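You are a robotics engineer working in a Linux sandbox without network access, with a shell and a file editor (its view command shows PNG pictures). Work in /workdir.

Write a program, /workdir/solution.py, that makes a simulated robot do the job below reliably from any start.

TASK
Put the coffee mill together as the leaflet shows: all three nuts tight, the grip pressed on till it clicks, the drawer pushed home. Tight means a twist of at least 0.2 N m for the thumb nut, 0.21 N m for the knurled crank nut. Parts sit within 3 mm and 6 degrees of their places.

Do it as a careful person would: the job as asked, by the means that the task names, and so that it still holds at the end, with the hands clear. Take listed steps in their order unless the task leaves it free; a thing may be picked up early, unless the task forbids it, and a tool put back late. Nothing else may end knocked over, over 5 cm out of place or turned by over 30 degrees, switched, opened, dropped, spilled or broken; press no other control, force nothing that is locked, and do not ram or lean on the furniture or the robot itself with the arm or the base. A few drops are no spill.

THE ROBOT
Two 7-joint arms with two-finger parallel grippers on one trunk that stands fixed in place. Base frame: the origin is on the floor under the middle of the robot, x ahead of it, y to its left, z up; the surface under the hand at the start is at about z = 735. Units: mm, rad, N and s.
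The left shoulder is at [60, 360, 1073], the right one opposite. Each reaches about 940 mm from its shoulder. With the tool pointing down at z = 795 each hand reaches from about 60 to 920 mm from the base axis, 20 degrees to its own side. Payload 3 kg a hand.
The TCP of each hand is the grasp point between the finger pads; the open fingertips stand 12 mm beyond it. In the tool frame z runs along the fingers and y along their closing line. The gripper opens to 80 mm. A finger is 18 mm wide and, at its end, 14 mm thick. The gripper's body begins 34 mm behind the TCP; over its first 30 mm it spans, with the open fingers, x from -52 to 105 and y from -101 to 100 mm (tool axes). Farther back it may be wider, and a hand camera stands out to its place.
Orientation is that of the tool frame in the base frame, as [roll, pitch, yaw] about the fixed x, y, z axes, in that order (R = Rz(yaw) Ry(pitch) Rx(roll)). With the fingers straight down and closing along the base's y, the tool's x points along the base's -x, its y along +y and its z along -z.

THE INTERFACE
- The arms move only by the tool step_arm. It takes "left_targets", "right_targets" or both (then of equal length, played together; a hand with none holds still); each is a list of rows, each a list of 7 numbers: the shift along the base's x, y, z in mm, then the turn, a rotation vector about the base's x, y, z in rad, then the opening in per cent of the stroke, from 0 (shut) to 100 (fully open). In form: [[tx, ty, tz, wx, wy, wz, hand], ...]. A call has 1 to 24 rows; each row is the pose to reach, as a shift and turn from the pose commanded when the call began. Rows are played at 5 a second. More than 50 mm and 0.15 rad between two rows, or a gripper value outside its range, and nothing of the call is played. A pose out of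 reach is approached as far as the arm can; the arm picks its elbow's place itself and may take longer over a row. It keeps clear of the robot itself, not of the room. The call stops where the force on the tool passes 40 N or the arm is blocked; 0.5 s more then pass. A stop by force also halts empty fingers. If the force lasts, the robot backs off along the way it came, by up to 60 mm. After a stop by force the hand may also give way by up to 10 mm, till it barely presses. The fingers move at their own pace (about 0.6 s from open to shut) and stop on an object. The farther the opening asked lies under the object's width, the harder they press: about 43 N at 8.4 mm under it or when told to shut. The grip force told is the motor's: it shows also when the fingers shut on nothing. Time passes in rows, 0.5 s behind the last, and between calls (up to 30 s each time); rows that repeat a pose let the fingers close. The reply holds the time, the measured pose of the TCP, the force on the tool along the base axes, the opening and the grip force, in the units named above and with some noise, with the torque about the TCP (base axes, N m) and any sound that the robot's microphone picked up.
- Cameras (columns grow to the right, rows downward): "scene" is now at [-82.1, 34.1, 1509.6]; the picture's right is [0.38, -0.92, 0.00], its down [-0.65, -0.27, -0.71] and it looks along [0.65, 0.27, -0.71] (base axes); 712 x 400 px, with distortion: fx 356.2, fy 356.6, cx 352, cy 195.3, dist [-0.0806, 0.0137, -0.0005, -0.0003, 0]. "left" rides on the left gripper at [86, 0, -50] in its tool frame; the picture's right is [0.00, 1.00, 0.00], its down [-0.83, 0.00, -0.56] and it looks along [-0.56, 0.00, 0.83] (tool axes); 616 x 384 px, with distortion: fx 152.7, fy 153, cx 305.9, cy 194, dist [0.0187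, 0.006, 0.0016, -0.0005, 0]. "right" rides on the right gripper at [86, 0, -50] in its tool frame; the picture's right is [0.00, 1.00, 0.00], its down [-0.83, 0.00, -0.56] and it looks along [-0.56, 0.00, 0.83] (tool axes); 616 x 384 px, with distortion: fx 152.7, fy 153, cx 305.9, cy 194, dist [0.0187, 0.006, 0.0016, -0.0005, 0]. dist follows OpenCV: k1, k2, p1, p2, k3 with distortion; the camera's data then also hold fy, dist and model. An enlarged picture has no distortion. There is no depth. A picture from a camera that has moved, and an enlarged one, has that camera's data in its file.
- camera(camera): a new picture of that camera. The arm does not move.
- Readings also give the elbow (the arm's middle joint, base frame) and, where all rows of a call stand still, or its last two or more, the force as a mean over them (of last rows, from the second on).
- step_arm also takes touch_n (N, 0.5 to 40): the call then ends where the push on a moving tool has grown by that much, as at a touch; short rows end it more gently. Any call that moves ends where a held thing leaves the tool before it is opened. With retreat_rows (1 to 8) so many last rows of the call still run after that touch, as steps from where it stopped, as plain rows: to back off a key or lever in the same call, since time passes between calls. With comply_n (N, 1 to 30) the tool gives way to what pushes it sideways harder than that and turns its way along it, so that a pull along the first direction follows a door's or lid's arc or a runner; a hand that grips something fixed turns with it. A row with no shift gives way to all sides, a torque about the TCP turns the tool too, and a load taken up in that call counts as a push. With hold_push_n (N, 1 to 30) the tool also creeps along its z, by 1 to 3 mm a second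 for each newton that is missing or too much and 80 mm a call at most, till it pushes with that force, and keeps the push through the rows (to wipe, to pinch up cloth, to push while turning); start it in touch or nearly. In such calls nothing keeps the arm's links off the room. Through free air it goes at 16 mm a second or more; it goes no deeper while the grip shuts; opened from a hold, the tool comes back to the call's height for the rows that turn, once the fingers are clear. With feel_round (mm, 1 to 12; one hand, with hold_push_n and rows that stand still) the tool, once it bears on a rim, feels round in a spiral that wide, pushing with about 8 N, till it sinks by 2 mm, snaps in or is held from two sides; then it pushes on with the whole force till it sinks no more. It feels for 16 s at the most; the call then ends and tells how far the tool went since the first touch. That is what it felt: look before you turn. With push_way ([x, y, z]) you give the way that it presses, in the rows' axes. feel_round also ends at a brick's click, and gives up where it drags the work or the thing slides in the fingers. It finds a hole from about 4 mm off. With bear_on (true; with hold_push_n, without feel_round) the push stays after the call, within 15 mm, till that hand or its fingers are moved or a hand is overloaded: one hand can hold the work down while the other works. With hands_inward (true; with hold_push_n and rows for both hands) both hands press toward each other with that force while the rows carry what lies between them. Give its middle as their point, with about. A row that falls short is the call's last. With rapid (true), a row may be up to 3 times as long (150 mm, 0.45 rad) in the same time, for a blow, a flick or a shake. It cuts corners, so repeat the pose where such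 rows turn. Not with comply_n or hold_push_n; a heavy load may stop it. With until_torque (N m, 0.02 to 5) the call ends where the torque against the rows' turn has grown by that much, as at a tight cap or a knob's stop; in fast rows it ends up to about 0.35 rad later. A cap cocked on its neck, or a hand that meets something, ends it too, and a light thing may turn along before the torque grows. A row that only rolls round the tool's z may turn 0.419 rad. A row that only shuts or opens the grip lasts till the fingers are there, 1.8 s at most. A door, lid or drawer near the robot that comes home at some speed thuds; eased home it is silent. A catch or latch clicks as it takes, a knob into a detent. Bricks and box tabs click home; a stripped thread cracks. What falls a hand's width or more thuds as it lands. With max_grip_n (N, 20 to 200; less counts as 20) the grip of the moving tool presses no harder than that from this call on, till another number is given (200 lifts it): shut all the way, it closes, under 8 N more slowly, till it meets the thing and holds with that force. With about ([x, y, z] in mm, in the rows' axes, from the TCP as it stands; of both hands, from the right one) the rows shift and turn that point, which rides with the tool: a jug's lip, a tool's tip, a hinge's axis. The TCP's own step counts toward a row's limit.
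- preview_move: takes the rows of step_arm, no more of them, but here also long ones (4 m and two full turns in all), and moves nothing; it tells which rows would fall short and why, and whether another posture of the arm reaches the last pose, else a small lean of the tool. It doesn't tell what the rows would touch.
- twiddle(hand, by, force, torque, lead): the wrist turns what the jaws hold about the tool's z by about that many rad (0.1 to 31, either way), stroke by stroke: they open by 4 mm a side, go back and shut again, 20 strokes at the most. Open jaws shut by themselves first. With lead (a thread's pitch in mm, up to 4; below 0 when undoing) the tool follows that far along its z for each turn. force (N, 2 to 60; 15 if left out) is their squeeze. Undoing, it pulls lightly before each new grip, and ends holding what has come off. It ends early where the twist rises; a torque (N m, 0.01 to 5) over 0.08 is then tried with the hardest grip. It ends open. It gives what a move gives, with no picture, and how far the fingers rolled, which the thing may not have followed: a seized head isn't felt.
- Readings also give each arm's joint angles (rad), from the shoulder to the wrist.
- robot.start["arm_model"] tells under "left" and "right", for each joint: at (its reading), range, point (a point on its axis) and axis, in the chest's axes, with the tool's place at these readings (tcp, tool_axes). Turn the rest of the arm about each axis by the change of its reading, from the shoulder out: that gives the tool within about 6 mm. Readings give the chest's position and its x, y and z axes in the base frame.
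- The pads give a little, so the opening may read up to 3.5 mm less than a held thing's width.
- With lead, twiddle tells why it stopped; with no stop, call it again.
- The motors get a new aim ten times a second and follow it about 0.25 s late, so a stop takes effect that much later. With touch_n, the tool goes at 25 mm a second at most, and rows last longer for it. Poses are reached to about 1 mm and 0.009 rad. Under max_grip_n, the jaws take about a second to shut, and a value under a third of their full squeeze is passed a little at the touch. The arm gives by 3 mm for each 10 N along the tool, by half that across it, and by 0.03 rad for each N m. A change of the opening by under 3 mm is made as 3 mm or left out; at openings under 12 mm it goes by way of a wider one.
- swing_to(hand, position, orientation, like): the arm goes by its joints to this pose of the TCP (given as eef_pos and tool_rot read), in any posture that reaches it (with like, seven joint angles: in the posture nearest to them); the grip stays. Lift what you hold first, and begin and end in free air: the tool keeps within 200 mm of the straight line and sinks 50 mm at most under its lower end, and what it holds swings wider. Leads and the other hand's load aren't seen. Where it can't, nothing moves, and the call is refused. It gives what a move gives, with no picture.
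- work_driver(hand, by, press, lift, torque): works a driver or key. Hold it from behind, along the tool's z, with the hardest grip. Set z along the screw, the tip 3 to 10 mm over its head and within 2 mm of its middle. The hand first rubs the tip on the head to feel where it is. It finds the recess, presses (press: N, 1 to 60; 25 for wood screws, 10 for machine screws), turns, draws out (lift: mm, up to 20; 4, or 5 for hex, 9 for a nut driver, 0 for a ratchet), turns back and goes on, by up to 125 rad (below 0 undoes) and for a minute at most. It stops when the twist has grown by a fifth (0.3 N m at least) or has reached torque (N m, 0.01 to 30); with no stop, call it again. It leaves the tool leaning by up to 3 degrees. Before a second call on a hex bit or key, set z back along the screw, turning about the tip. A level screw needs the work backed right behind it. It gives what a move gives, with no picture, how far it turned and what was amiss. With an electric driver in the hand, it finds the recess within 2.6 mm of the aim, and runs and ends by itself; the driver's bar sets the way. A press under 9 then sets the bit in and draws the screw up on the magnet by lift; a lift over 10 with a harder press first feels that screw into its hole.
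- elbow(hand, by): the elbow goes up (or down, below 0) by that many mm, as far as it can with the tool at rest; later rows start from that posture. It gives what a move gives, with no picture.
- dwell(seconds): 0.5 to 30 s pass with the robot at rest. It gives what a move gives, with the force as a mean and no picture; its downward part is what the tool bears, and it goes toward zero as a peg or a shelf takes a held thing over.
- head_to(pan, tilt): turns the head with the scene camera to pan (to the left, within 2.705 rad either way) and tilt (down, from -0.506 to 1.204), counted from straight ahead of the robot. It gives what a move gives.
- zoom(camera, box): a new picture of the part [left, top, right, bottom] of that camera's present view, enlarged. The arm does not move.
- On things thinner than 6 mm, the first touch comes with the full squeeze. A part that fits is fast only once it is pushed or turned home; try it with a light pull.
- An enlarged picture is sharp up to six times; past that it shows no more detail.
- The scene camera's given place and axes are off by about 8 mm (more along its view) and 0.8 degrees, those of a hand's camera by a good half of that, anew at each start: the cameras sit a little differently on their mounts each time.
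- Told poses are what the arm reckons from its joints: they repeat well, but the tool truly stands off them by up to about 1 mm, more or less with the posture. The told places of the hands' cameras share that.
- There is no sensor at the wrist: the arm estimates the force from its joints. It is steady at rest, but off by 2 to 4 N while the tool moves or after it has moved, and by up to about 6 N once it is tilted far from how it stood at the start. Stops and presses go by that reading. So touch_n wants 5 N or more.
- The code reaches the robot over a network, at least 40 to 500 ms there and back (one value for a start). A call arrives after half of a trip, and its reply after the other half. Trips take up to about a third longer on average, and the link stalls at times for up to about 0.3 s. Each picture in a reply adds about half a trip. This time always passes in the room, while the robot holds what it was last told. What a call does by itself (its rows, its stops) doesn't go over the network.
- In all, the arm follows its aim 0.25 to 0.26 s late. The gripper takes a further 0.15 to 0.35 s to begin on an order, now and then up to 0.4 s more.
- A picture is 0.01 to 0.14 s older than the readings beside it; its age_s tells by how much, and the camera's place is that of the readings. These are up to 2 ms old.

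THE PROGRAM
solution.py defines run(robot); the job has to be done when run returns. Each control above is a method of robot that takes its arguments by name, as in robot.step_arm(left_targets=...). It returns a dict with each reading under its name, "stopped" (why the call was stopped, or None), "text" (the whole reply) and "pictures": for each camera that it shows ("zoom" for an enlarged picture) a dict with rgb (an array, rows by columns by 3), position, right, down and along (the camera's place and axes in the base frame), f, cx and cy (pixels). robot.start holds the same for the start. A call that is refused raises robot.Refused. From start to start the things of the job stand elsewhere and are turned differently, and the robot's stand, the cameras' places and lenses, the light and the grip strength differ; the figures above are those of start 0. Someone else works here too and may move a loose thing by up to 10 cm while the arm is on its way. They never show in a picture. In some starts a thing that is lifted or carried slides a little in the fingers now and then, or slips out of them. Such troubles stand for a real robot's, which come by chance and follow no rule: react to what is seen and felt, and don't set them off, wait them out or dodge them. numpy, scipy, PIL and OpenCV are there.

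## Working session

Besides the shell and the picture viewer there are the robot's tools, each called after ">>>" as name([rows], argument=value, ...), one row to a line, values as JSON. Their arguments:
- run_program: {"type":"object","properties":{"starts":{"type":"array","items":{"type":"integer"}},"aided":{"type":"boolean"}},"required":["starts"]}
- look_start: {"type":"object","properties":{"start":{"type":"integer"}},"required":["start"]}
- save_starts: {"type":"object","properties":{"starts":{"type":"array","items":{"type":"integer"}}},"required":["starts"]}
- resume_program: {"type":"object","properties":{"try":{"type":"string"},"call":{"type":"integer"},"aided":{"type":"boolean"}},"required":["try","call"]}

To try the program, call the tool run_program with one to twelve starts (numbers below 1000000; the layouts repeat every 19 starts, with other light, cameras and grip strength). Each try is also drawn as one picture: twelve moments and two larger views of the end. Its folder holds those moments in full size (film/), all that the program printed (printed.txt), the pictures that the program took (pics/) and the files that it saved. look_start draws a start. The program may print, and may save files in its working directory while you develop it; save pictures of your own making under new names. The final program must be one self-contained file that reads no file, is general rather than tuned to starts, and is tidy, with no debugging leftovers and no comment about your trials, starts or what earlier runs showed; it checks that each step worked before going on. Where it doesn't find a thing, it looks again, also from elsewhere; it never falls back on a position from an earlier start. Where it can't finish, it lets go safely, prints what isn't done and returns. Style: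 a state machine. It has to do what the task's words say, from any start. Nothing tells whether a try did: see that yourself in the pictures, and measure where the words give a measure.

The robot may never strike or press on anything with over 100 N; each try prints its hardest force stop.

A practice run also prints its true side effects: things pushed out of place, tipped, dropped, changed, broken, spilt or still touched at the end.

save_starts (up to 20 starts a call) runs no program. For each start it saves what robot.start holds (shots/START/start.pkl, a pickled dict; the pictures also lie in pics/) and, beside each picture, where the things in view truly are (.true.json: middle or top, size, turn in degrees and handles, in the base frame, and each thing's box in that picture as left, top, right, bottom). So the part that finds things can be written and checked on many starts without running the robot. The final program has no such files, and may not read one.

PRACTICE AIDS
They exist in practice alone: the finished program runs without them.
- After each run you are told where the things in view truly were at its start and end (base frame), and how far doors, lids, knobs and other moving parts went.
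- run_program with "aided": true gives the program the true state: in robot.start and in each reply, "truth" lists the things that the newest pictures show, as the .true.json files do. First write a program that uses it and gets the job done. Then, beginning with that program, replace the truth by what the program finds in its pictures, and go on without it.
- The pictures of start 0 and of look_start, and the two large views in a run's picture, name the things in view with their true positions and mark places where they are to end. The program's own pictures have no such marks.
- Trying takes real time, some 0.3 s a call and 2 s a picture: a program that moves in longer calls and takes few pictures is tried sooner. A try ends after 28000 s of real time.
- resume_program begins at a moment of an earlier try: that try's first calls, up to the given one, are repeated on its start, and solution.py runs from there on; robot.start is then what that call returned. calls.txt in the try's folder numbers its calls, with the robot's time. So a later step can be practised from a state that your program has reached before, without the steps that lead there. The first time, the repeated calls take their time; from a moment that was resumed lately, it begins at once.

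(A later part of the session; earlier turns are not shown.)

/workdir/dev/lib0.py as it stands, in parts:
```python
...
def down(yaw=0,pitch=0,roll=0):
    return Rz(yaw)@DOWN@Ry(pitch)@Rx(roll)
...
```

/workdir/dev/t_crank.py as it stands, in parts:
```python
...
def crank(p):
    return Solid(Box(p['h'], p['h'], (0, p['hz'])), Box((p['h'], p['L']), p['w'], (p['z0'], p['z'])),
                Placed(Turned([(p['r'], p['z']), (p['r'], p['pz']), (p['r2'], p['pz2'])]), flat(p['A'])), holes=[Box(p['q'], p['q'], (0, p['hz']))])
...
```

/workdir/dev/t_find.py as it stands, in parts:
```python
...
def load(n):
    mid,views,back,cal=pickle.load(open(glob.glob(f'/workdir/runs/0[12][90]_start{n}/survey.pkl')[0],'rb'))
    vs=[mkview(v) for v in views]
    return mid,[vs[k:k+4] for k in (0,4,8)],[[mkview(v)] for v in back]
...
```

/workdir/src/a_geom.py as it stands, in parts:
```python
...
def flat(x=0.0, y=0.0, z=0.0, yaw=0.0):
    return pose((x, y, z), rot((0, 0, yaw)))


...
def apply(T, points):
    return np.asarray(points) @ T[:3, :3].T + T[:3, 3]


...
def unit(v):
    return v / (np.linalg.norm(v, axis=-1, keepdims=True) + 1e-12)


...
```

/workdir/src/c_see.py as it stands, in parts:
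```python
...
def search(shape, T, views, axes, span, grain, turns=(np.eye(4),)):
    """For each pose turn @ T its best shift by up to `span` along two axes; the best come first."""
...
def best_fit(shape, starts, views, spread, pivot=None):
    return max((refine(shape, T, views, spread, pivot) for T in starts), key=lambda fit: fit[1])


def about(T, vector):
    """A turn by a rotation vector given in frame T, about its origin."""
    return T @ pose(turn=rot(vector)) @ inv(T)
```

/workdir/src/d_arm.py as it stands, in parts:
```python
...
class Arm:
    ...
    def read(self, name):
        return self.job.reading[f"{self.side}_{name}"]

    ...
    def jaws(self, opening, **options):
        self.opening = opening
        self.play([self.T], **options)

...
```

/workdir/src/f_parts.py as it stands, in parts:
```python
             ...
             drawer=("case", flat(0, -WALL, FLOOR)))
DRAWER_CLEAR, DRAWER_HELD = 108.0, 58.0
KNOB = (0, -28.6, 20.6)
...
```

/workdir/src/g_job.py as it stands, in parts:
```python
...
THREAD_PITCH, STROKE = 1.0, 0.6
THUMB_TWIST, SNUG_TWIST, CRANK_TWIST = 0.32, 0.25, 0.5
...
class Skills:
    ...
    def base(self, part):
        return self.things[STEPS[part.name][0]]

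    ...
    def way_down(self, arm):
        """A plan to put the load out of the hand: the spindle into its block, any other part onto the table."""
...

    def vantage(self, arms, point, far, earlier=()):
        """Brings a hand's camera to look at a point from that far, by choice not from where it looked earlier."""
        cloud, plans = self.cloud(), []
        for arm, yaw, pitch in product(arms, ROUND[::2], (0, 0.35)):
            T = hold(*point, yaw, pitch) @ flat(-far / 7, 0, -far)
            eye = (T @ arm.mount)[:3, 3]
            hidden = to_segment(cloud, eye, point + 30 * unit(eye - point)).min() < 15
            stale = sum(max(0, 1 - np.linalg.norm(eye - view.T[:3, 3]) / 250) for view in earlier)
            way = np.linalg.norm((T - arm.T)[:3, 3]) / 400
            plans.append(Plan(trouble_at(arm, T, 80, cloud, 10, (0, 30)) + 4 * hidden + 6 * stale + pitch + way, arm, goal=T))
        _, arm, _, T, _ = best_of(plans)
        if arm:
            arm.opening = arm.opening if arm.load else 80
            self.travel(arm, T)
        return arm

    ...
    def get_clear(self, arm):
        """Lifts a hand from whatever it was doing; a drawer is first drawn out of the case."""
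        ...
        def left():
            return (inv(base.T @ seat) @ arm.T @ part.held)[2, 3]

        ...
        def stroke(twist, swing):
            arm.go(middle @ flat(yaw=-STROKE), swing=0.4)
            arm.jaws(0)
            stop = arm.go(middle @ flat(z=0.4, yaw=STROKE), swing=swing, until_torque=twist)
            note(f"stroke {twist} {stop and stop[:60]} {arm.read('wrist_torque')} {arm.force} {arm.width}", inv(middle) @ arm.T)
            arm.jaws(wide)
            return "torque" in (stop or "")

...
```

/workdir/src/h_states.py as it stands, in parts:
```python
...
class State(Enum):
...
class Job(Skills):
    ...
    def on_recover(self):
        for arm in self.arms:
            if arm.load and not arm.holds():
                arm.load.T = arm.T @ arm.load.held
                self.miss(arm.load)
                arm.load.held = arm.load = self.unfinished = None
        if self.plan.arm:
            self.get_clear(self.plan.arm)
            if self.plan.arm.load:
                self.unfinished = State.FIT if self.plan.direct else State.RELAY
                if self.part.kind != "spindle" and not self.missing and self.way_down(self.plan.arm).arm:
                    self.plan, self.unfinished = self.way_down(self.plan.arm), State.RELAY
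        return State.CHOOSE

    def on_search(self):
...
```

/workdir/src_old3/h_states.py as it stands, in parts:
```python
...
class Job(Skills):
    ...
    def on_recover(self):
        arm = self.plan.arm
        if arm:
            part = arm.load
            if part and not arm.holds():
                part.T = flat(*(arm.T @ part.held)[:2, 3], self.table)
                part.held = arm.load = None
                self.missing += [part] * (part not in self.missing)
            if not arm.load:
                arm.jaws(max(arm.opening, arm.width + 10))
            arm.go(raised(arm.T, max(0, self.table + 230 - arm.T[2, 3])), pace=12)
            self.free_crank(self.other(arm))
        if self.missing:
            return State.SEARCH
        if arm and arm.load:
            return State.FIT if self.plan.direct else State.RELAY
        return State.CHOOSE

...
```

```bash
cd /workdir && sed -n 351,700p src/g_job.py; cat dev/common.py dev/trace.py
```

```text
        self.shift_mill(T)
        case.sighted = True

    def shift_mill(self, T):
        change = T @ inv(self.things["case"].T)
        for thing in self.things.values():
            if thing.on_mill:
                thing.T = change @ thing.T

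    def sight_seat(self, arm, part):
        """Measures where a part's seat now is."""
        base = self.base(part)
        point = (base.T @ STEPS[part.name][1])[:3, 3] + (0, 0, 12)
        self.sight_mill(arm, point)
        if base.kind == "crank" or part.kind == "crank" and arm.load:
            radius, step = (45, 0.02) if base.kind == "crank" else (17, 0.05)
            view = self.view(arm, point, radius, base)
            starts = search(base.shape, base.T, [view], XY, 0.5, 0.5, [about(base.T, (0, 0, a * step)) for a in range(-15, 16)])
            T, share = best_fit(base.shape, starts[:3], [view], (0.3, 0.3, 0.3, 0.005, 0.005, 1.5 * step))
            if share < 0.4:
                raise Trouble(f"the {base.kind} is not to be seen")
            base.T = T

    def inspect(self, arm, part, seat):
        """Measures how far out of its seat a part that was let go stands."""
        self.sight_seat(arm, part)
        seat = self.base(part).T @ seat
        way = -seat[:3, 1] if part.kind == "drawer" else seat[:3, 2]
        out = max((part.T - seat)[:3, 3] @ way, 0)
        start = pose(way * out / 2) @ seat @ flat(yaw=yaw_of(inv(seat) @ part.T))
        view = self.portrait(arm, part, start)
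        spread = (0.7, 3, 0.7, 0.01, 0.01, 0.02) if part.kind == "drawer" else ON_SEAT
        droops = [about(start, (0, a, 0)) for a in np.arange(0, 0.19 if part.kind == "crank" else 0.01, 0.02)]
        turns = spins(part.kind, start) if part.kind == "spindle" else droops
        starts = search(part.shape, start, [view], (way, 0 * way), out / 2 + 4, 1, turns)
        T, share = best_fit(part.shape, starts[:2], [view], spread)
        note(f"inspect {part.name} {share:.2f}", inv(seat) @ T)
        if share < 0.42:
            raise Lost(part, "is not in its seat")
        part.T = T
        return (T - seat)[:3, 3] @ way

    def look_again(self, arm, part, seat):
        """Looks from other sides for a part that was not seen in its seat; tells whether it is there."""
        earlier = [arm.picture(part.middle, 50)]
        for _ in range(2):
            with suppress(Lost):
                if self.vantage([arm], part.middle, 110, earlier):
                    earlier.append(arm.picture(part.middle, 50))
                    self.inspect(arm, part, seat)
                    return True
        return False

    # ------------------------------------------------------------ handling

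    def get_clear(self, arm):
        """Lifts a hand from whatever it was doing; a drawer is first drawn out of the case."""
        part, case = arm.load, self.things["case"]
        if arm.off(arm.rest) > 30:
            if not part:
                arm.jaws(min(max(arm.opening, arm.width + 10), 80))
            elif part.kind == "drawer":
                x, y, z = (inv(case.T @ STEPS["drawer"][1]) @ arm.T @ part.held)[:3, 3]
                if abs(x) < 15 and z < 15 and -100 < y < 0:
                    arm.go(flat(*(-100 - y) * case.T[:2, 1]) @ arm.T, pace=5)
            arm.go(raised(arm.T, max(0, TABLE + 230 - arm.T[2, 3])), pace=12)
        self.free_crank(self.other(arm))

    def hover(self, part, grasp, extra=0):
        """The hand's pose over a grasp, with the fingertips just clear of the part."""
        T = part.T @ grasp.T
        return raised(T, part.cloud[:, 2].max() + 18 - T[2, 3] + extra)

    def approach(self, arm, part, grasp):
        """Looks closely at a part and what the hand will pass; returns the view and how far any of them was off."""
        arm.opening = grasp.width + 15
        self.travel(arm, self.hover(part, grasp, 60))
        near = [thing for thing in self.standing(part, self.things["leaflet"]) if not thing.sighted
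                and np.delete(gaps(arm, part.T @ grasp.T, arm.opening, thing.cloud), -4).min() < 14]
        before = [thing.cloud for thing in (part, *near)]
        view = self.locate(arm, part)
        for thing in near:
            with suppress(Lost):
                self.locate(arm, thing)
        return view, max(abs(thing.cloud - cloud).max() for thing, cloud in zip((part, *near), before))

    def pick(self, arm, part, grasp, earlier):
        arm.move(self.hover(part, grasp), pace=15)
        self.locate(arm, part, [earlier])
        if arm.go(part.T @ grasp.T, pace=5, touch_n=9):
            raise Lost(part, "is not free to be taken")
        arm.jaws(0)
        if abs(arm.width - grasp.width) > 2.5:
            raise Lost(part, "is not between the fingers")
        part.held, part.width, part.share, arm.load = inv(arm.T) @ part.T, arm.width, 0.85, part
        if part.kind != "hopper":
            view = self.portrait(arm, part, part.T)
            T, share = refine(part.shape, part.T, [view], (1, 1, 0.15, 0.01, 0.01, 0.05), pose(part.T[:3, 3]))
            part.held, part.share = inv(arm.T) @ T, max(share, 0.6)
        arm.move(raised(arm.T, 30), pace=10)
        self.check_load(arm)

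    def release(self, arm, wider=9):
        part = arm.load
        part.T = arm.T @ part.held
        part.held = arm.load = None
        arm.jaws(arm.width + wider)

    def set_down(self, arm, T):
        part = arm.load
        self.travel(arm, raised(T @ inv(part.held), 25))
        with suppress(Awry):
            self.check_load(arm)
        arm.move(raised(T @ inv(part.held), 10), pace=8)
        arm.go(raised(T @ inv(part.held), -1.5), pace=2, touch_n=6)
        self.release(arm, 14)
        part.T = T
        arm.move(raised(arm.T, 60), pace=15)

    def lower(self, arm, seat):
        """Lowers the load onto its seat; where it catches, it is lifted and tried again along a fine spiral."""
        part = arm.load
        base, how, rise = self.base(part), part.handling, part.handling.rise

        def left():
            return (inv(base.T @ seat) @ arm.T @ part.held)[2, 3]

        self.travel(arm, raised(base.T @ seat @ inv(part.held), rise + 1))
        for pecks in (12, 25, 45):
            self.check_load(arm)
            self.sight_seat(arm, part)
            aim = centre = base.T @ seat @ inv(part.held)
            arm.move(raised(aim, rise), pace=8)
            peck, caught = 0, np.inf
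            while peck < pecks:
                arm.go(raised(aim, how.deep), pace=1.6, touch_n=9 if peck % 2 else 6)
                note(f"down {peck}", inv(base.T @ seat) @ arm.T @ part.held)
                if left() < how.drop:
                    break
                if left() < caught - 0.8:
                    peck, caught, centre = 0, left(), aim
                peck += 1
                aim = flat(*0.32 * peck ** 0.5 * rot((0, 0, 2.4 * peck))[0, :2]) @ centre
                arm.go(raised(aim, left() + 2.5))
            self.check_load(arm)
            note("seen", inv(base.T @ seat) @ arm.T @ part.held)
            if left() < how.drop and tilt_of(part.T) < 0.08:
                return
            rise = min(how.rise, left() + 8)
            arm.move(raised(arm.T, rise - left()), pace=5)
        raise Trouble(f"the {part.kind} does not go onto its seat")

    def slide_in(self, arm, seat):
        """Sets the drawer's back end into the case's opening and slides it part of the way in."""
        part, case = arm.load, self.things["case"]

        def out(far, high=1.0):
            return case.T @ seat @ flat(0, -far, high) @ inv(part.held)

        self.travel(arm, out(DRAWER_CLEAR, 4))
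        for _ in range(4):
            self.check_load(arm)
            self.sight_seat(arm, part)
            arm.move(out(97, 2.5), out(95), pace=8)
            arm.go(out(DRAWER_HELD), pace=3, touch_n=6)
            note("slid", inv(case.T @ seat) @ arm.T @ part.held)
            self.check_load(arm)
            self.sight_seat(arm, part)
            note("seen", inv(case.T @ seat) @ arm.T @ part.held)
            if (inv(case.T @ seat) @ part.T)[1, 3] > -DRAWER_HELD - 10:
                return
            arm.move(out(100), pace=5)
        raise Trouble("the drawer does not go into the case")

    def tighten(self, arm, nut, seat, turn):
        """Runs a nut down its thread by calls of `turn`, till it sits and the twist has risen."""
        (grasp, width), tight = nut.handling.grasps[0], False
        for _ in range(7):
            self.travel(arm, raised(self.base(nut).T @ seat @ grasp, 32))
            left = self.inspect(arm, nut, seat)
            if tight and left < 2.5:
                return
            arm.opening, goal = width + 12, self.base(nut).T @ seat
            if arm.go(flat(*nut.T[:2, 3] - goal[:2, 3], max(left - 2, 0)) @ goal @ grasp, pace=5, touch_n=9):
                raise Trouble("the hand does not get round the nut")
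            tight = turn(arm)
            arm.go(raised(arm.T, 25), pace=12)
        raise Trouble(f"the {nut.kind} nut does not come tight")

    def twiddle(self, arm):
        """Turns a thumb nut by up to three turns; tells whether it came tight."""
        stop = self.call("twiddle", hand=arm.side, by=19.0, force=35, torque=THUMB_TWIST, lead=THREAD_PITCH)["stopped"]
        arm.opening = arm.width
        arm.unwind()
        return "twist" in (stop or "") or "too hard" in (stop or "")

    def ratchet(self, arm):
        """Turns the crank nut in strokes so short that the hand stays clear of the helping one."""
        middle, wide = arm.T, arm.opening

        def stroke(twist, swing):
            arm.go(middle @ flat(yaw=-STROKE), swing=0.4)
            arm.jaws(0)
            stop = arm.go(middle @ flat(z=0.4, yaw=STROKE), swing=swing, until_torque=twist)
            note(f"stroke {twist} {stop and stop[:60]} {arm.read('wrist_torque')} {arm.force} {arm.width}", inv(middle) @ arm.T)
            arm.jaws(wide)
            return "torque" in (stop or "")

        strokes = stops = 0
        while stops < 3 and (stops or strokes < 16):
            if stops:
                stroke(CRANK_TWIST, 0.12)
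            stops = stops + 1 if stroke(SNUG_TWIST, 0.12 if stops else 0.25) else 0
            strokes += 1
        arm.go(middle, swing=0.4)
        return stops == 3

    def crank_stop(self, arm, crank):
        """Where a hand's shut fingertips best stand in the way of the crank's end."""
        yaw, plans = arm.bearing(crank), []
        for aside in (0, -0.35, 0.35):
            if abs(wrap(yaw + aside + PI - yaw_of(crank))) > 0.33:
                goal = flat(*crank[:3, 3], yaw + aside) @ hold(-91, 0, 12, -aside, -0.9)
                plans.append(Plan(strain(arm, goal) + abs(aside), arm, goal=goal))
        return best_of(plans)

    def block_crank(self, arm):
        """Sets a hand as a stop for the crank, so that the spindle cannot turn along with its nut."""
        goal = self.crank_stop(arm, self.things["crank"].T).goal
        if goal is None:
            raise Trouble("the free hand does not reach the crank")
        arm.opening = 0
        self.travel(arm, goal @ flat(z=-80))
        self.things["helper"] = Thing("helper", goal)
        arm.move(goal @ flat(z=-25), pace=12)
        arm.move(goal, pace=5, touch_n=12)

    def free_crank(self, arm):
        if "helper" in self.things:
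            self.park(self.other(arm))
            arm.move(arm.T @ flat(z=-100), pace=12)
            del self.things["helper"]

    def sight_crank(self, arm):
        """Measures which way the crank points, from over its nut; returns the hand's pose round that nut."""
        crank, nut = self.things["crank"], self.things["knurled"]
        grasp = flat(yaw=arm.bearing(nut.T) + arm.sign * TWIST_MIDDLE) @ nut.handling.grasps[0].T
        self.travel(arm, raised(pose(nut.T[:3, 3]) @ grasp, 70))
        self.sight_mill(arm, nut.T[:3, 3])
        hub = flat(*(self.base(crank).T @ STEPS["crank"][1])[:3, 3])
        view = self.view(arm, hub[:3, 3], 95, crank)
        turns = [about(hub, (0, 0, yaw)) @ about(hub, (0, droop, 0)) for yaw in np.arange(0, 2 * PI, 0.03) for droop in (0, 0.1)]
        T, share = best_fit(crank.shape, search(crank.shape, hub, [view], XY, 1, 1, turns)[:3], [view], (1, 1, 0.5, 0.01, 0.05, 0.03))
        if share < 0.45:
            raise Trouble("the crank is not to be seen")
        crank.T = T
        return pose(nut.T[:3, 3]) @ grasp

    def align_crank(self, arm):
        """Turns the crank by its tight nut till it lies along the bridge."""
        case, crank, wide = self.things["case"], self.things["crank"], HANDLING["knurled"].grasps[0].width + 12
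        for _ in range(5):
            arm.opening = wide
            middle = self.sight_crank(arm)
            turn = wrap(yaw_of(case.T) - yaw_of(crank.T))
            note(f"crank off {np.degrees(turn):.1f}", crank.T)
            if abs(turn) < 0.04:
                crank.T = flat(*crank.T[:3, 3], yaw_of(crank.T))
                return
            arm.move(raised(middle, 30) @ flat(yaw=turn / 2), pace=12)
            if arm.go(middle @ flat(yaw=turn / 2), pace=5, touch_n=9):
                raise Trouble("the hand does not get round the nut")
            arm.jaws(0)
            arm.go(middle @ flat(yaw=-turn / 2), swing=0.08, until_torque=SNUG_TWIST)
            arm.jaws(wide)
            arm.go(raised(arm.T, 30), pace=12)
        raise Trouble("the crank does not come to lie along the bridge")

    def drag_mill(self, arm, shift):
        """Slides the mill over the table by its bridge."""
        case, cloud = self.things["case"], self.cloud()
        grasp = min((hold(side * 31, 0, SHOULDER + 14.5, (side < 0) * PI) for side in (-1, 1)), key=lambda T: strain(arm, case.T @ T))
        arm.opening = 34
        self.travel(arm, raised(case.T @ grasp, 45))
        self.sight_mill(arm, (case.T @ grasp)[:3, 3])
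        if arm.go(case.T @ grasp, pace=5, touch_n=9):
            raise Trouble("the hand does not get round the bridge")
        arm.jaws(0)
        start = arm.T
        arm.go(raised(start, 3), flat(*shift, 3) @ start, flat(*shift) @ start, pace=4)
        note(f"dragged {arm.force}", inv(start) @ arm.T)
        arm.jaws(34)
        self.shift_mill(flat(*(arm.T - start)[:2, 3]) @ case.T)
        arm.move(raised(arm.T, 45), pace=12)
        self.sight_mill(arm, (case.T @ grasp)[:3, 3])

    def press_on(self, arm, grip, seat, grasp):
        """Takes hold of the grip on its pin and presses it down, harder each time, till it clicks."""
        arm.opening = grasp.width + 12
        self.travel(arm, raised(self.base(grip).T @ seat @ grasp.T, 40))
        left = self.inspect(arm, grip, seat)
        goal = self.base(grip).T @ seat @ grasp.T
        if arm.go(raised(goal, max(left, 0)), pace=5, touch_n=9):
            raise Trouble("the hand does not get round the grip")
        arm.jaws(0)
        for push in (13, 20, 27, 33):
            arm.go(raised(goal, -16), pace=1.2, touch_n=push)
            note(f"pressed {push} {arm.force} {self.snapped}", inv(goal) @ arm.T)
            if self.snapped:
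                break
        arm.jaws(grasp.width + 12)
        arm.move(raised(arm.T, 40), pace=12)
        if not self.snapped:
            raise Trouble("the grip does not click")

    def push_home(self, arm, drawer, seat):
        """Pushes on the drawer's knob with the shut fingers till the drawer is in."""
        case = self.things["case"]
        for force in (7, 14, 25):
            home = case.T @ seat
            push = self.pushing_pose(arm, home)
            start = home @ flat(y=-np.linalg.norm((drawer.T - home)[:2, 3]) - 14) @ push
            arm.opening = 0
            self.travel(arm, start)
            arm.go(home @ flat(y=0.3 * force) @ push, pace=4, touch_n=force)
            note(f"pushed {force}", inv(home) @ arm.T @ inv(push))
            arm.move(start, raised(start, 45), pace=12)
            self.vantage([arm], apply(home, KNOB), 150)
            if self.inspect(arm, drawer, seat) < 1.5:
                return
        raise Trouble("the drawer does not go home")


import pickle, os, time
np.set_printoptions(precision=2,suppress=True,linewidth=200)
_print=print
def print(*a,**k):
    with open('log.txt','a') as f: _print(*a,file=f)
    if str(a[0]).startswith(('Not done','The mill')): _print(*a)
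def desc(T):
    return f'{T[:3,3].round(2)} yaw {np.degrees(yaw_of(T)):.2f} tilt {np.degrees(rotvec((flat(yaw=-yaw_of(T))@T)[:3,:3])[:2]).round(2)}'
NAMES=dict(case='coffee mill case',ring='ring burr',spindle='burr spindle',hopper='brass mill hopper',bridge='bearing bridge',crank='mill crank',drawer='wooden mill drawer',thumb='thumb nut',knurled='knurled crank nut',grip='crank grip',block='spindle block')
class D: n=0; job=None; truth=None; pics=True; fits=[]
def overlay(view,items,name,s=1.0):
    im=cv2.resize(view.rgb[...,::-1],None,fx=s,fy=s,interpolation=cv2.INTER_CUBIC)
    for shape,T in items:
        E=view.outline(shape,T,7/view.scale(T[:3,3]))
        for u in view.project(apply(T,E[:,:3])): cv2.circle(im,(int((u[0]+.5)*s*8-4),int((u[1]+.5)*s*8-4)),6,(255,0,255),-1,cv2.LINE_AA,3)
    cv2.imwrite(f'o{D.n:03d}_{name}.jpg',im,[1,92])
_refine=refine
def refine(shape,T,views,spread,*a,**k):
    T2,q=_refine(shape,T,views,spread,*a,**k)
    if not D.job.things: return T2,q
    kind=next((k for k,s in SHAPES.items() if s is shape),'x')
    print(f'   [{D.n}] fit {kind} {desc(T2)} share {q:.2f} | moved {desc(inv(T)@T2)}')
    if D.pics: overlay(views[-1],[(shape,T2)],kind)
    v=views[-1]; pickle.dump((kind,v.rgb,v.f,v.centre,v.T,T2,D.job.reading),open(f'f{D.n:03d}_{kind}.pkl','wb'))
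    return T2,q
_call=Skills.call
def call(s,name,**k):
    D.n+=1; D.job=s
    r=_call(s,name,**k)
    if r.get('truth'): D.truth=r['truth']
    if name not in('zoom','camera'):
        extra=[l for l in r['text'].split('\n') if not l.startswith(('t:','left_','right_','chest','head ','left joints','right joints','stops so far'))]
        if extra or r['stopped']: print("   !",D.n,name,str(extra or r["stopped"]).replace("the force on the tool changed by as much as was asked; the commanded pose now lies on the row's line, as far along as the tool got","TOUCH")[:260])
    return r
Skills.call=call
def show(a,tag=''):
    print(f'[{D.n}]',tag,'t',a.job.reading['t'],desc(a.T@DOWN),'F',a.force,'M',a.read('wrist_torque'),'w',a.width,a.read('grip_force'))
def true(kind): return [(t['centre'],t['yaw'],t['tilt']) for t in D.truth if t['name']==NAMES[kind]]
def from_truth(things):
    out={}
    for kind,name in NAMES.items():
        for i,t in enumerate([t for t in things if t['name']==name]):
            T=flat(*t['centre'][:2],t['foot_top_z'][0]-.5+8*(kind=='spindle'),np.radians(t['yaw']))@flat(-39.7*(kind=='crank'),-31.3*(kind=='drawer'))
            nm=kind+(str(i+1) if kind=='thumb' else ''); out[nm]=Thing(nm,T)
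    out['block']=Thing('block',raised(out['spindle'].T,-14))
    return out
def all_truth(n):
    import json
    best={}
    for c in('scene','left','right'):
        ts=json.load(open(f'/workdir/shots/{n%19}/pics/000_{c}.true.json'))['things']
        for t in ts: best[(t['name'],tuple(t['centre']))]=t
    return list(best.values())
def scene(j,P,rad,name):
    v=View(j.robot.start['pictures']['scene']); P=np.array(P,float); uv=v.project(P); h=max(30,rad*v.scale(P))
    uv=np.clip(uv,[h*1.78+1,h+1],[711-h*1.78,399-h])
    r=j.call('zoom',camera='scene',box=[float(x) for x in(uv[0]-h*1.78,uv[1]-h,uv[0]+h*1.78,uv[1]+h)])
    cv2.imwrite(f'o{D.n:03d}_{name}.jpg',r['pictures']['zoom']['rgb'][...,::-1])
def say(r): print('   TEXT',[l for l in r['text'].split('\n') if not l.startswith(('t:','left_','right_','chest','head ','left joints','right joints','stops so far'))],{k:v for k,v in r.items() if not k.startswith(('left_','right_','chest','head','text','truth','pictures'))})

def note(tag,T): print(f'   [{D.n}] {tag}',desc(T))
def setup(robot,n):
    j=Job(robot); D.job=j; j.things=from_truth(all_truth(n)); j.scene_lens=View(robot.start['pictures']['scene'])
    found,top=pickle.load(open(f'/workdir/dev/got{n%19}.pkl','rb')); j.top=top
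    z0=j.things['drawer'].T[2,3]
    for t in j.things.values(): t.T[2,3]+=734.5-z0
    j.things['leaflet']=Thing('leaflet',found['leaflet'])
    return j
def which(robot):
    c=[t for t in robot.start['truth'] if t['name']==NAMES['case']][0]['centre']
    return min(range(19),key=lambda n:np.linalg.norm(from_truth(all_truth(n))['case'].T[:2,3]-c[:2]))
def resumed(robot,n,done=(),cal=True):
    st=pickle.load(open(f'/workdir/shots/{n}/start.pkl','rb')); robot.start.update(st)
    j=setup(robot,n); j.call('dwell',seconds=.5); seen=[]
    for c in('scene','left','right'): j.call('camera',camera=c); seen+=[t for t in D.truth if t not in seen]
    D.truth=seen
    for name in ('case',)+tuple(STEPS):
        th=j.things[name]; t=true(th.kind)
        if name in done:
            th.T=j.base(th).T@STEPS[name][1]; th.done=th.on_mill=True
            if name in('spindle','crank'): th.T=flat(*th.T[:3,3],np.radians(t[0][1]))
        elif t and th.kind!='thumb': th.T=flat(*t[0][0][:2],TABLE+14*(name=='spindle'),np.radians(t[0][1]))@flat(-39.7*(name=='crank'),-31.3*(name=='drawer'))
    for a in j.arms:
        a.opening=a.width
        if cal and a.width>20: print('cal',a.calibrate())
    return j
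def trace(name):
    f=getattr(Job,name)
    def g(s):
        if name!='on_choose': print('>>>',name,s.part and s.part.name,'t',s.reading['t'],'w',s.plan.arm and s.plan.arm.width,'call',D.n)
        r=f(s)
        if name=='on_survey':
            for t in s.things.values(): print('   FOUND',t.name,desc(t.T),t in s.missing)
        if name=='on_choose' and r is State.FETCH: p=s.plan; print('>>> PLAN',s.part.name,f'{p.cost:.1f}',p.arm.side,p.direct,desc(p.grasp.T@DOWN))
        if name=='on_check' and D.truth: print('   TRUE',true(s.part.kind),'case',true('case'),'crank',true('crank'))
        if name=='on_finish' and 'case' in s.things: scene(s,apply(s.things['case'].T,(0,0,90)),170,'end')
        return r
    setattr(Job,name,g)
for n in dir(Job):
    if n.startswith('on_'): trace(n)
SURV=dict(views=[],back=[])
_ov=Arm.overlook; _zm=Arm.zoom
def pack(a,v): return (v.rgb,v.f,v.centre,v.T,a.T,a.width)
def zoom(a,m,size):
    v=_zm(a,m,size)
    if not a.job.things:
        if size==0.29: SURV['views'].append(pack(a,v))
        if size==0.55:
            SURV['back'].append(pack(a,v))
            if len(SURV['back'])==3: pickle.dump((camera_pose(a.job.robot.start['pictures']['scene']),SURV['views'],SURV['back'],None),open('survey.pkl','wb'))
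    elif size==0.29: pickle.dump(pack(a,v),open(f'v{D.n:03d}.pkl','wb'))
    return v
Arm.zoom=zoom
_sp=Job.spot_part
def spot_part(j,arms,part,views,around):
    pickle.dump((part.name,around,j.top,{t.name:t.T for t in j.standing()}),open(f'spot{D.n:03d}.pkl','wb'))
    if D.truth: print('   SPOT',D.n,part.name,around,'TRUE',true(part.kind))
    r=_sp(j,arms,part,views,around); print('   SPOTTED',r,desc(part.T),part.middle); return r
Job.spot_part=spot_part
```

```bash
cd /workdir && for d in runs/034_start22 runs/035_start{19,20,21,23,24,25}; do echo "== $d"; awk '/>>> on_fit/{if(p)print p,n,l; p=$3; n=0; l=""} /\] down/{n++; match($0,/\[ *-?[0-9.]+ +-?[0-9.]+ +-?[0-9.]+ *\]/); s=substr($0,RSTART+1,RLENGTH-2); split(s,a," "); l=l" "int(a[3])} END{print p,n,l}' $d/log.txt | cut -c1-170; done; grep "TRUE" runs/035_start19/log.txt | head -5 | cut -c1-250
```

```text
== runs/034_start22
ring 1  5
spindle 1  0
hopper 1  0
bridge 1  6
thumb1 1  5
thumb2 1  5
crank 141  23 23 10 11 10 11 11 11 11 10 11 11 11 10 10 10 10 11 10 10 11 10 10 10 10 10 11 10 10 10 10 11 9 10 9 9 9 10 10 10 10 9 10 10 9 10 10 10 9 9 10 10 10 10 10 10
crank 108  24 24 24 24 24 24 24 24 24 24 24 24 11 11 11 11 11 11 11 11 11 11 11 11 11 11 11 11 11 11 11 11 11 11 12 11 11 11 12 11 11 11 11 11 11 11 11 11 11 11 11 11 11 
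crank 138  24 24 24 24 24 23 24 11 11 11 11 11 11 11 11 11 11 11 11 11 12 11 11 11 11 11 11 11 11 10 11 11 11 11 10 11 11 11 11 11 11 11 10 11 11 11 11 10 11 11 11 11 11 
crank 121  12 11 12 11 12 12 12 11 11 11 12 11 11 11 12 12 12 12 11 12 12 12 11 12 12 11 12 11 11 11 10 10 10 11 11 11 10 11 10 11 11 12 11 11 11 12 10 11 11 10 11 11 11 
crank 37  11 10 10 11 11 10 11 11 11 11 10 10 11 10 12 11 11 11 12 10 11 11 10 11 10 11 12 10 12 12 10 12 10 12 12 12 1
knurled 1  7
grip 1  9
drawer 0 
== runs/035_start19
ring 14  13 13 12 13 13 13 12 13 12 13 13 13 13 5
spindle 1  0
hopper 1  1
bridge 29  29 29 28 29 29 28 29 28 28 28 19 18 19 18 19 18 19 18 19 19 18 19 18 18 19 18 18 19 18
bridge 12  17 17 17 18 17 17 17 17 18 18 18 18
bridge 0 
bridge 0 
bridge 0 
bridge 0 
bridge 0 
bridge 0 
bridge 0 
bridge 0 
== runs/035_start20
ring 1  5
spindle 1  0
hopper 1  0
bridge 12  29 28 29 28 28 28 28 28 28 28 28 7
thumb1 1  6
thumb2 1  6
crank 3  11 12 1
knurled 1  6
grip 4  15 15 15 9
drawer 0 
== runs/035_start21
ring 9  12 12 12 12 12 12 12 12 5
spindle 1  0
hopper 1  1
bridge 13  28 28 28 28 28 27 28 28 28 28 28 28 7
thumb1 1  6
thumb2 1  5
crank 1  0
knurled 1  6
grip 1  10
drawer 0 
== runs/035_start23
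ring 2  12 4
spindle 1  0
hopper 1  1
bridge 1  7
thumb1 1  6
thumb2 1  6
crank 1  0
knurled 1  5
grip 1  9
drawer 0 
== runs/035_start24
ring 13  13 12 13 12 12 13 12 12 13 12 13 13 5
spindle 1  0
hopper 1  0
bridge 3  29 29 7
thumb1 1  5
thumb2 1  5
crank 71  24 24 24 24 24 24 24 24 24 24 24 24 25 24 25 24 25 24 24 24 24 24 11 11 11 11 11 11 12 11 12 11 11 11 11 11 11 11 11 11 11 11 11 11 11 10 11 10 10 11 10 11 11 1
knurled 1  7
grip 1  9
drawer 0 
== runs/035_start25
ring 1  5
spindle 1  0
hopper 1  1
bridge 1  7
thumb1 1  6
thumb2 1  6
crank 1  0
knurled 1  6
grip 1  9
drawer 0 
   TRUE [([547.0, 468.0, 814.0], 179.0, 0)] case [([547.0, 468.0, 808.0], 179.0, 0)] crank [([684.0, 20.0, 748.0], -81.0, 0)]
   TRUE [([546.0, 468.0, 852.0], -92.0, 0)] case [([547.0, 468.0, 808.0], 179.0, 0)] crank [([684.0, 20.0, 748.0], -81.0, 0)]
   TRUE [([546.0, 467.0, 837.0], 77.0, 0)] case [([547.0, 468.0, 808.0], 179.0, 0)] crank [([684.0, 20.0, 748.0], -81.0, 0)]
   SPOT 154 bridge [416.14 691.87] TRUE [([421.0, 694.0, 740.0], -80.0, 0)]
   SPOT 169 bridge [421.29 694.69] TRUE [([418.0, 601.0, 740.0], -80.0, 0)]
```

```bash
cd /workdir && awk '/>>> on_fetch crank/{f=1} />>> on_fetch knurled/{f=0} f' runs/035_start24/log.txt | grep -v TOUCH | cut -c1-175 | awk 'NR<22 || /fit|seen|>>>|TRUE/ || NR%5==0' | head -70
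```

```text
>>> on_fetch crank t 740.4 w 40.2 call 255
   [258] fit crank [622.39 187.44 734.38] yaw -57.60 tilt [ 0.01 -0.05] share 0.70 | moved [-0.31  0.08 -0.12] yaw 0.17 tilt [ 0.01 -0.05]
   [260] fit crank [622.3  186.59 734.8 ] yaw -57.72 tilt [-0.   -0.15] share 0.74 | moved [-0.17 -0.    0.43] yaw -0.12 tilt [-0.01 -0.1 ]
   [260] fit crank [622.02 187.31 735.17] yaw -57.84 tilt [-0.05 -0.15] share 0.60 | moved [-0.76  0.15  0.37] yaw -0.12 tilt [-0.05  0.  ]
   [263] fit crank [622.59 187.68 735.21] yaw -58.25 tilt [-0.27 -0.22] share 0.75 | moved [-0.01  0.67  0.04] yaw -0.42 tilt [-0.22 -0.07]
   [265] fit crank [622.41 186.99 765.01] yaw -58.24 tilt [-0.4 -0.1] share 0.74 | moved [-0.02 -0.03  0.01] yaw 0.01 tilt [-0.01  0.  ]
   [265] fit crank [621.98 187.58 765.5 ] yaw -58.23 tilt [-0.71  0.1 ] share 0.78 | moved [-0.75 -0.09  0.5 ] yaw 0.02 tilt [-0.32  0.21]
>>> on_fit crank t 759.2 w 21.6 call 265
   [267] fit crank [683.26 386.31 921.89] yaw -89.05 tilt [ 0.01 -0.22] share 0.72 | moved [-0.04  0.05 -0.01] yaw 0.03 tilt [-0.01 -0.  ]
   [267] fit crank [683.15 387.48 922.73] yaw -88.98 tilt [-0.33  0.13] share 0.83 | moved [-1.21 -0.05  0.83] yaw 0.10 tilt [-0.35  0.34]
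   [268] fit x [683.28 385.76 734.75] yaw -93.40 tilt [-0.07 -0.02] share 0.87 | moved [0.84 0.27 0.16] yaw 0.51 tilt [0.02 0.  ]
   [269] fit spindle [682.93 385.35 796.75] yaw -90.44 tilt [-0.17 -0.1 ] share 0.81 | moved [-0.07  0.07  0.01] yaw 1.25 tilt [-0.1  -0.08]
   [269] fit spindle [682.96 385.35 796.73] yaw -93.64 tilt [-0.08 -0.14] share 0.75 | moved [-0.08  0.1  -0.02] yaw 0.92 tilt [-0.01 -0.11]
   [269] fit spindle [682.94 385.35 796.77] yaw -89.42 tilt [-0.17 -0.09] share 0.77 | moved [-0.06  0.09  0.02] yaw -3.46 tilt [-0.1  -0.08]
   [271] down 0 [-0.2   0.6  24.78] yaw -0.32 tilt [-0.1   0.05]
   [273] down 1 [ 0.11 -0.6  24.88] yaw 0.20 tilt [-0.1   0.05]
   [275] down 2 [ 0.19  0.01 24.78] yaw -0.32 tilt [-0.1   0.11]
   [277] down 3 [-0.12  0.75 24.98] yaw 0.20 tilt [ 0.13 -0.29]
   [279] down 4 [-0.11 -0.56 24.98] yaw -0.15 tilt [0.07 0.11]
   [281] down 5 [-0.42  0.84 24.88] yaw -0.15 tilt [0.07 0.11]
   [283] down 6 [ 0.96 -0.17 24.68] yaw 0.37 tilt [0.01 0.23]
   [291] down 10 [-0.37  0.34 24.68] yaw 0.20 tilt [-0.34 -0.06]
   [295] fit crank [680.95 385.25 918.55] yaw -90.15 tilt [ 0.07 -0.39] share 0.83 | moved [0.01 0.09 0.02] yaw 0.09 tilt [-0.01 -0.  ]
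   [295] fit crank [680.87 385.08 918.47] yaw -90.05 tilt [-0.12 -0.45] share 0.87 | moved [ 0.19  0.01 -0.06] yaw 0.19 tilt [-0.2  -0.06]
   [295] seen [ 0.31 -2.42 27.27] yaw 0.20 tilt [ 0.25 -0.29]
   [297] fit crank [681.65 385.58 919.94] yaw -90.14 tilt [ 0.07 -0.27] share 0.85 | moved [0.01 0.09 0.02] yaw 0.10 tilt [-0.01 -0.  ]
   [297] fit crank [681.58 385.33 919.82] yaw -90.03 tilt [ 0.   -0.56] share 0.88 | moved [ 0.26  0.03 -0.11] yaw 0.22 tilt [-0.08 -0.28]
   [298] fit x [683.24 386.51 734.56] yaw -93.77 tilt [-0.07 -0.02] share 0.86 | moved [-0.75 -0.09 -0.19] yaw -0.37 tilt [0.   0.01]
   [299] fit spindle [682.95 385.62 796.53] yaw -93.42 tilt [-0.13 -0.14] share 0.71 | moved [-0.04  0.07 -0.03] yaw 0.26 tilt [ 0.03 -0.04]
   [299] fit spindle [682.94 385.62 796.53] yaw -92.71 tilt [-0.14 -0.14] share 0.70 | moved [-0.03  0.07 -0.03] yaw -1.90 tilt [ 0.02 -0.05]
   [299] fit spindle [682.95 385.63 796.55] yaw -90.02 tilt [-0.19 -0.13] share 0.64 | moved [-0.04  0.08 -0.01] yaw -2.07 tilt [-0.02 -0.04]
   [309] down 4 [ 0.43 -0.4  25.2 ] yaw 0.02 tilt [-0.08 -0.13]
   [319] down 9 [ 0.31 -0.22 24.9 ] yaw 0.13 tilt [-0.13 -0.13]
   [329] down 4 [-0.88  0.28 11.9 ] yaw 0.31 tilt [ 0.04 -0.42]
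   [339] down 9 [-0.28 -0.29 11.9 ] yaw -0.15 tilt [-0.02  0.15]
   [349] down 14 [-0.43 -0.   11.8 ] yaw -0.27 tilt [-0.02 -0.13]
   [359] down 19 [-0.19  0.64 11.8 ] yaw -0.27 tilt [ 0.09 -0.02]
   [369] down 1 [-2.22  0.58 11.51] yaw -0.27 tilt [-0.08  0.1 ]
   [379] down 6 [-1.69  0.17 11.5 ] yaw 0.25 tilt [0.21 0.1 ]
   [389] down 11 [-2.11  1.24 10.51] yaw -0.27 tilt [-0.31  0.27]
   [399] down 16 [-1.69  1.94 11.41] yaw -0.27 tilt [-0.42  0.04]
   [409] down 21 [-2.4   1.74 11.41] yaw 0.25 tilt [0.21 0.15]
   [417] fit crank [682.07 388.63 905.05] yaw -93.11 tilt [-0.44  0.13] share 0.59 | moved [-0.04  0.1  -0.09] yaw 0.06 tilt [-0. -0.]
   [417] fit crank [681.93 387.79 905.05] yaw -92.67 tilt [-0.53  0.45] share 0.83 | moved [ 0.8   0.01 -0.08] yaw 0.50 tilt [-0.09  0.32]
   [417] seen [-1.84 -1.4  14.02] yaw 0.75 tilt [-0.39  0.59]
   [419] fit crank [681.92 387.58 912.48] yaw -92.65 tilt [-0.59  0.45] share 0.84 | moved [0.01 0.   0.03] yaw 0.02 tilt [-0. -0.]
   [419] fit crank [681.88 388.34 913.08] yaw -92.55 tilt [-0.48  0.73] share 0.82 | moved [-0.75 -0.07  0.62] yaw 0.12 tilt [0.11 0.28]
   [420] fit x [683.36 386.2  734.5 ] yaw -93.75 tilt [-0.06 -0.01] share 0.89 | moved [ 0.31  0.14 -0.06] yaw 0.02 tilt [0.   0.01]
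   [421] fit spindle [683.17 385.77 796.49] yaw -82.08 tilt [-0.15 -0.08] share 0.76 | moved [0.05 0.1  0.02] yaw -3.01 tilt [0.   0.02]
   [421] fit spindle [683.17 385.77 796.49] yaw -82.36 tilt [-0.15 -0.08] share 0.77 | moved [0.04 0.1  0.02] yaw -0.43 tilt [0.   0.02]
   [421] fit spindle [683.11 385.78 796.5 ] yaw -76.05 tilt [-0.17 -0.07] share 0.72 | moved [0.02 0.04 0.03] yaw 0.15 tilt [-0.    0.01]
   [424] fit crank [683.11 386.89 891.53] yaw -82.27 tilt [-0.31  0.05] share 0.85 | moved [-0.01 -0.02 -0.02] yaw -0.03 tilt [-0.01  0.  ]
   [424] fit crank [683.02 387.05 891.79] yaw -82.29 tilt [-0.76  0.37] share 0.85 | moved [-0.18 -0.09  0.24] yaw -0.05 tilt [-0.46  0.32]
   [424] seen [-0.97 -0.14  0.56] yaw 0.12 tilt [-0.15  0.13]
>>> on_check crank t 1010.7 w 30.7 call 426
   [427] fit x [683.31 386.36 734.44] yaw -93.72 tilt [-0.05  0.01] share 0.86 | moved [-0.16 -0.06 -0.05] yaw 0.03 tilt [0.01 0.01]
   [428] fit crank [684.41 386.28 892.3 ] yaw -82.98 tilt [-2.36  0.93] share 0.35 | moved [-0.07  1.11  0.36] yaw -0.76 tilt [-2.2  -0.14]
   [428] fit crank [684.17 386.08 890.96] yaw -82.78 tilt [-1.78  4.46] share 0.37 | moved [0.1  0.84 0.03] yaw -0.60 tilt [-1.59 -0.05]
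>>> on_recover crank t 1010.7 w 30.7 call 428
>>> on_search crank t 1015.7 w 40.6 call 430
   [434] fit x [682.97 385.09 734.3 ] yaw -93.65 tilt [-0.06 -0.02] share 0.77 | moved [ 1.29 -0.26 -0.15] yaw 0.07 tilt [-0.01 -0.02]
   [435] fit crank [683.73 385.08 894.17] yaw -80.89 tilt [-1.27  3.33] share 0.65 | moved [-0.09  0.73 -1.62] yaw 1.34 tilt [-1.14  2.27]
   [435] fit crank [683.71 384.87 894.34] yaw -81.17 tilt [-1.11  2.15] share 0.63 | moved [ 0.08  0.69 -1.45] yaw 1.07 tilt [-0.96  2.24]
>>> on_check crank t 1021.5 w 79.7 call 435
   [436] fit x [682.98 385.05 734.2 ] yaw -93.65 tilt [-0.07 -0.04] share 0.88 | moved [ 0.03  0.02 -0.09] yaw -0.00 tilt [-0.01 -0.03]
   [437] fit crank [683.7  385.25 894.13] yaw -80.96 tilt [-1.21  3.09] share 0.67 | moved [-0.18  0.69 -1.58] yaw -0.09 tilt [-1.04  0.92]
   [437] fit crank [683.7  385.1  894.16] yaw -80.89 tilt [-1.28  3.32] share 0.67 | moved [-0.08  0.67 -0.54] yaw -0.01 tilt [-1.11  2.28]
   TRUE [([692.0, 348.0, 901.0], -81.0, 8)] case [([683.0, 387.0, 808.0], -94.0, 0)] crank [([692.0, 348.0, 901.0], -81.0, 8)]
>>> PLAN knurled 4.6 right False [ 0.  0. 16.] yaw 75.00 tilt [0. 0.]
```

```bash
cd /workdir && cp -r src src_old4 && python3 - <<'EOF'
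import re
def sub(f,a,b,n=1):
    s=open(f).read(); assert s.count(a)>=1,(f,a); assert n==0 or s.count(a)==n,(f,a,s.count(a)); open(f,'w').write(s.replace(a,b))
g='src/g_job.py'; h='src/h_states.py'; f='src/f_parts.py'
# yaw dither
sub(f,'''DRAWER_CLEAR, DRAWER_HELD''','''# How far the heading of a part is varied where it catches on its way down.
SWAY = dict(ring=0.006, bridge=0.008, crank=0.04)
DRAWER_CLEAR, DRAWER_HELD''')
sub(g,'''            aim = centre = base.T @ seat @ inv(part.held)
''','''            aim = spot = centre = base.T @ seat @ inv(part.held)
''')
sub(g,'''left(), aim
                peck += 1
                aim = flat(*0.32 * peck ** 0.5 * rot((0, 0, 2.4 * peck))[0, :2]) @ centre
''','''left(), spot
                peck += 1
                spot = flat(*0.32 * peck ** 0.5 * rot((0, 0, 2.4 * peck))[0, :2]) @ centre
                aim = about(base.T @ seat, (0, 0, SWAY.get(part.kind, 0) * peck ** 0.5 * (0, 1, -1)[peck % 3])) @ spot
''')
# ratchet
sub(g,'''        def stroke(twist, swing):
            arm.go(middle @ flat(yaw=-STROKE), swing=0.4)
            arm.jaws(0)
            stop = arm.go(middle @ flat(z=0.4, yaw=STROKE), swing=swing, until_torque=twist)''','''        def stroke(twist):
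            arm.go(middle @ flat(yaw=-STROKE))
            arm.jaws(0)
            stop = arm.go(middle @ flat(z=0.4, yaw=STROKE), swing=0.12, until_torque=twist)''')
sub(g,'stroke(CRANK_TWIST, 0.12)','stroke(CRANK_TWIST)')
sub(g,'stroke(SNUG_TWIST, 0.12 if stops else 0.25)','stroke(SNUG_TWIST)')
sub(g,'arm.go(middle, swing=0.4)','arm.go(middle)')
# crank droop
sub(g,'''        turns = [about(hub, (0, 0, yaw)) @ about(hub, (0, droop, 0)) for yaw in np.arange(0, 2 * PI, 0.03) for droop in (0, 0.1)]
        T, share = best_fit(crank.shape, search(crank.shape, hub, [view], XY, 1, 1, turns)[:3], [view], (1, 1, 0.5, 0.01, 0.05, 0.03))
''','''        droops, spread = ((0,), (1, 1, 0.3, 0.004, 0.004, 0.03)) if nut.done else ((0, 0.1), (1, 1, 0.5, 0.01, 0.05, 0.03))
        turns = [about(hub, (0, 0, yaw)) @ about(hub, (0, droop, 0)) for yaw in np.arange(0, 2 * PI, 0.03) for droop in droops]
        T, share = best_fit(crank.shape, search(crank.shape, hub, [view], XY, 1, 1, turns)[:3], [view], spread)
''')
# vantage side
sub(g,'''    def vantage(self, arms, point, far, earlier=()):
        """Brings a hand's camera to look at a point from that far, by choice not from where it looked earlier."""''','''    def vantage(self, arms, point, far, earlier=(), side=None):
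        """Brings a hand's camera to look at a point from that far, by choice from one side and not as it did earlier."""''')
sub(g,'''.min() < 15
            stale''','''.min() < 15
            hidden += 2 * (side is not None and unit(eye - point) @ side < 0.15)
            stale''')
sub(g,'self.vantage([arm], apply(home, KNOB), 150)','self.vantage([arm], apply(home, KNOB), 150, side=-home[:3, 1])')
# recover
sub(h,'''        if self.plan.arm:
            self.get_clear(self.plan.arm)
            if self.plan.arm.load:
                self.unfinished = State.FIT if self.plan.direct else State.RELAY
                if self.part.kind != "spindle" and not self.missing and self.way_down(self.plan.arm).arm:
                    self.plan, self.unfinished = self.way_down(self.plan.arm), State.RELAY
        return State.CHOOSE
''','''        arm = self.plan.arm
        if arm:
            self.get_clear(arm)
        if arm and arm.load:
            self.unfinished = State.FIT if self.plan.direct else State.RELAY
            plan = self.way_down(arm)
            if plan.arm and arm.load.kind != "spindle":
                self.plan, self.unfinished = plan, State.RELAY
                return State.RELAY
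        return State.CHOOSE
''')
EOF
grep -n "hidden" src/g_job.py; sed -n 55,66p runs/032_start3/calls.txt | cut -c1-160; sed -n 46,54p runs/028_start2/calls.txt | cut -c1-160; cat dev/t_plan.py; ls dev
```

```text
169:            hidden = to_segment(cloud, eye, point + 30 * unit(eye - point)).min() < 15
170:            hidden += 2 * (side is not None and unit(eye - point) @ side < 0.15)
173:            plans.append(Plan(trouble_at(arm, T, 80, cloud, 10, (0, 30)) + 4 * hidden + 6 * stale + pitch + way, arm, goal=T))
55 58.4 s zoom
56 61.1 s step_arm
57 62.2 s step_arm
58 62.3 s zoom
59 63.5 s step_arm
60 63.6 s zoom
61 66.4 s step_arm
62 67.5 s step_arm
63 68.5 s step_arm
64 68.6 s camera
65 68.7 s camera
66 73.3 s step_arm
46 54.9 s step_arm
47 56.1 s step_arm
48 56.1 s zoom
49 57.5 s step_arm
50 57.5 s zoom
51 59.8 s step_arm
52 61.0 s step_arm
53 62.0 s step_arm
54 62.1 s camera
exec(open('/workdir/dev/base.py').read())
for n in (map(int,sys.argv[1:]) if sys.argv[1:] else range(19)):
    r=Fake(); r.start=pickle.load(open(f'/workdir/shots/{n}/start.pkl','rb')); j=setup(r,n)
    s=f'{n:2d} '; t0=time.time()
    for name in STEPS:
        th=j.things[name]; s+=f' {name[:2]}'
        for k in range(3):
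            p=j.make_plan(th); s+=f' {p.cost:.0f}'+(p.arm.side[0] if p.arm else '')
            if p.direct: break
            th.T=p.goal; s+=f'>({p.goal[0,3]:.0f},{p.goal[1,3]:.0f})'
        th.T=j.base(th).T@(p.goal if p.arm else STEPS[name][1]); th.on_mill=True
        if name=='spindle': th.T=j.things['case'].T@STEPS[name][1]
    s+=' push '+str(j.pushing_pose(j.arms[n==17],th.T) is not None)
    print(s,f'{time.time()-t0:.0f}s',flush=True)
aid.py
base.py
bundle.py
casefront.pkl
common.py
e1.py
e10.py
e11.py
e12.py
e13.py
e14.py
e15.py
e16.py
e17.py
e18.py
e19.py
e2.py
e3.py
e4.py
e5.py
e6.py
e7.py
e8.py
e9.py
eng.py
fitdims.py
found0.pkl
found1.pkl
found10.pkl
found11.pkl
found12.pkl
found13.pkl
found14.pkl
found15.pkl
found16.pkl
found17.pkl
found18.pkl
found2.pkl
found3.pkl
found4.pkl
found5.pkl
found6.pkl
found7.pkl
found8.pkl
found9.pkl
geo.py
got0.pkl
got1.pkl
got10.pkl
got11.pkl
got12.pkl
got13.pkl
got14.pkl
got15.pkl
got16.pkl
got17.pkl
got18.pkl
got2.pkl
got3.pkl
got4.pkl
got5.pkl
got6.pkl
got7.pkl
got8.pkl
got9.pkl
grid.py
lib0.py
meas.py
s1.py
t_case.py
t_case2.py
t_case3.py
t_crank.py
t_drawer.py
t_face.py
t_find.py
t_leaf.py
t_path.py
t_plan.py
t_plan2.py
t_plan3.py
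t_reg.py
t_show.py
t_tint.py
t_top.py
trace.py
tri.py
```

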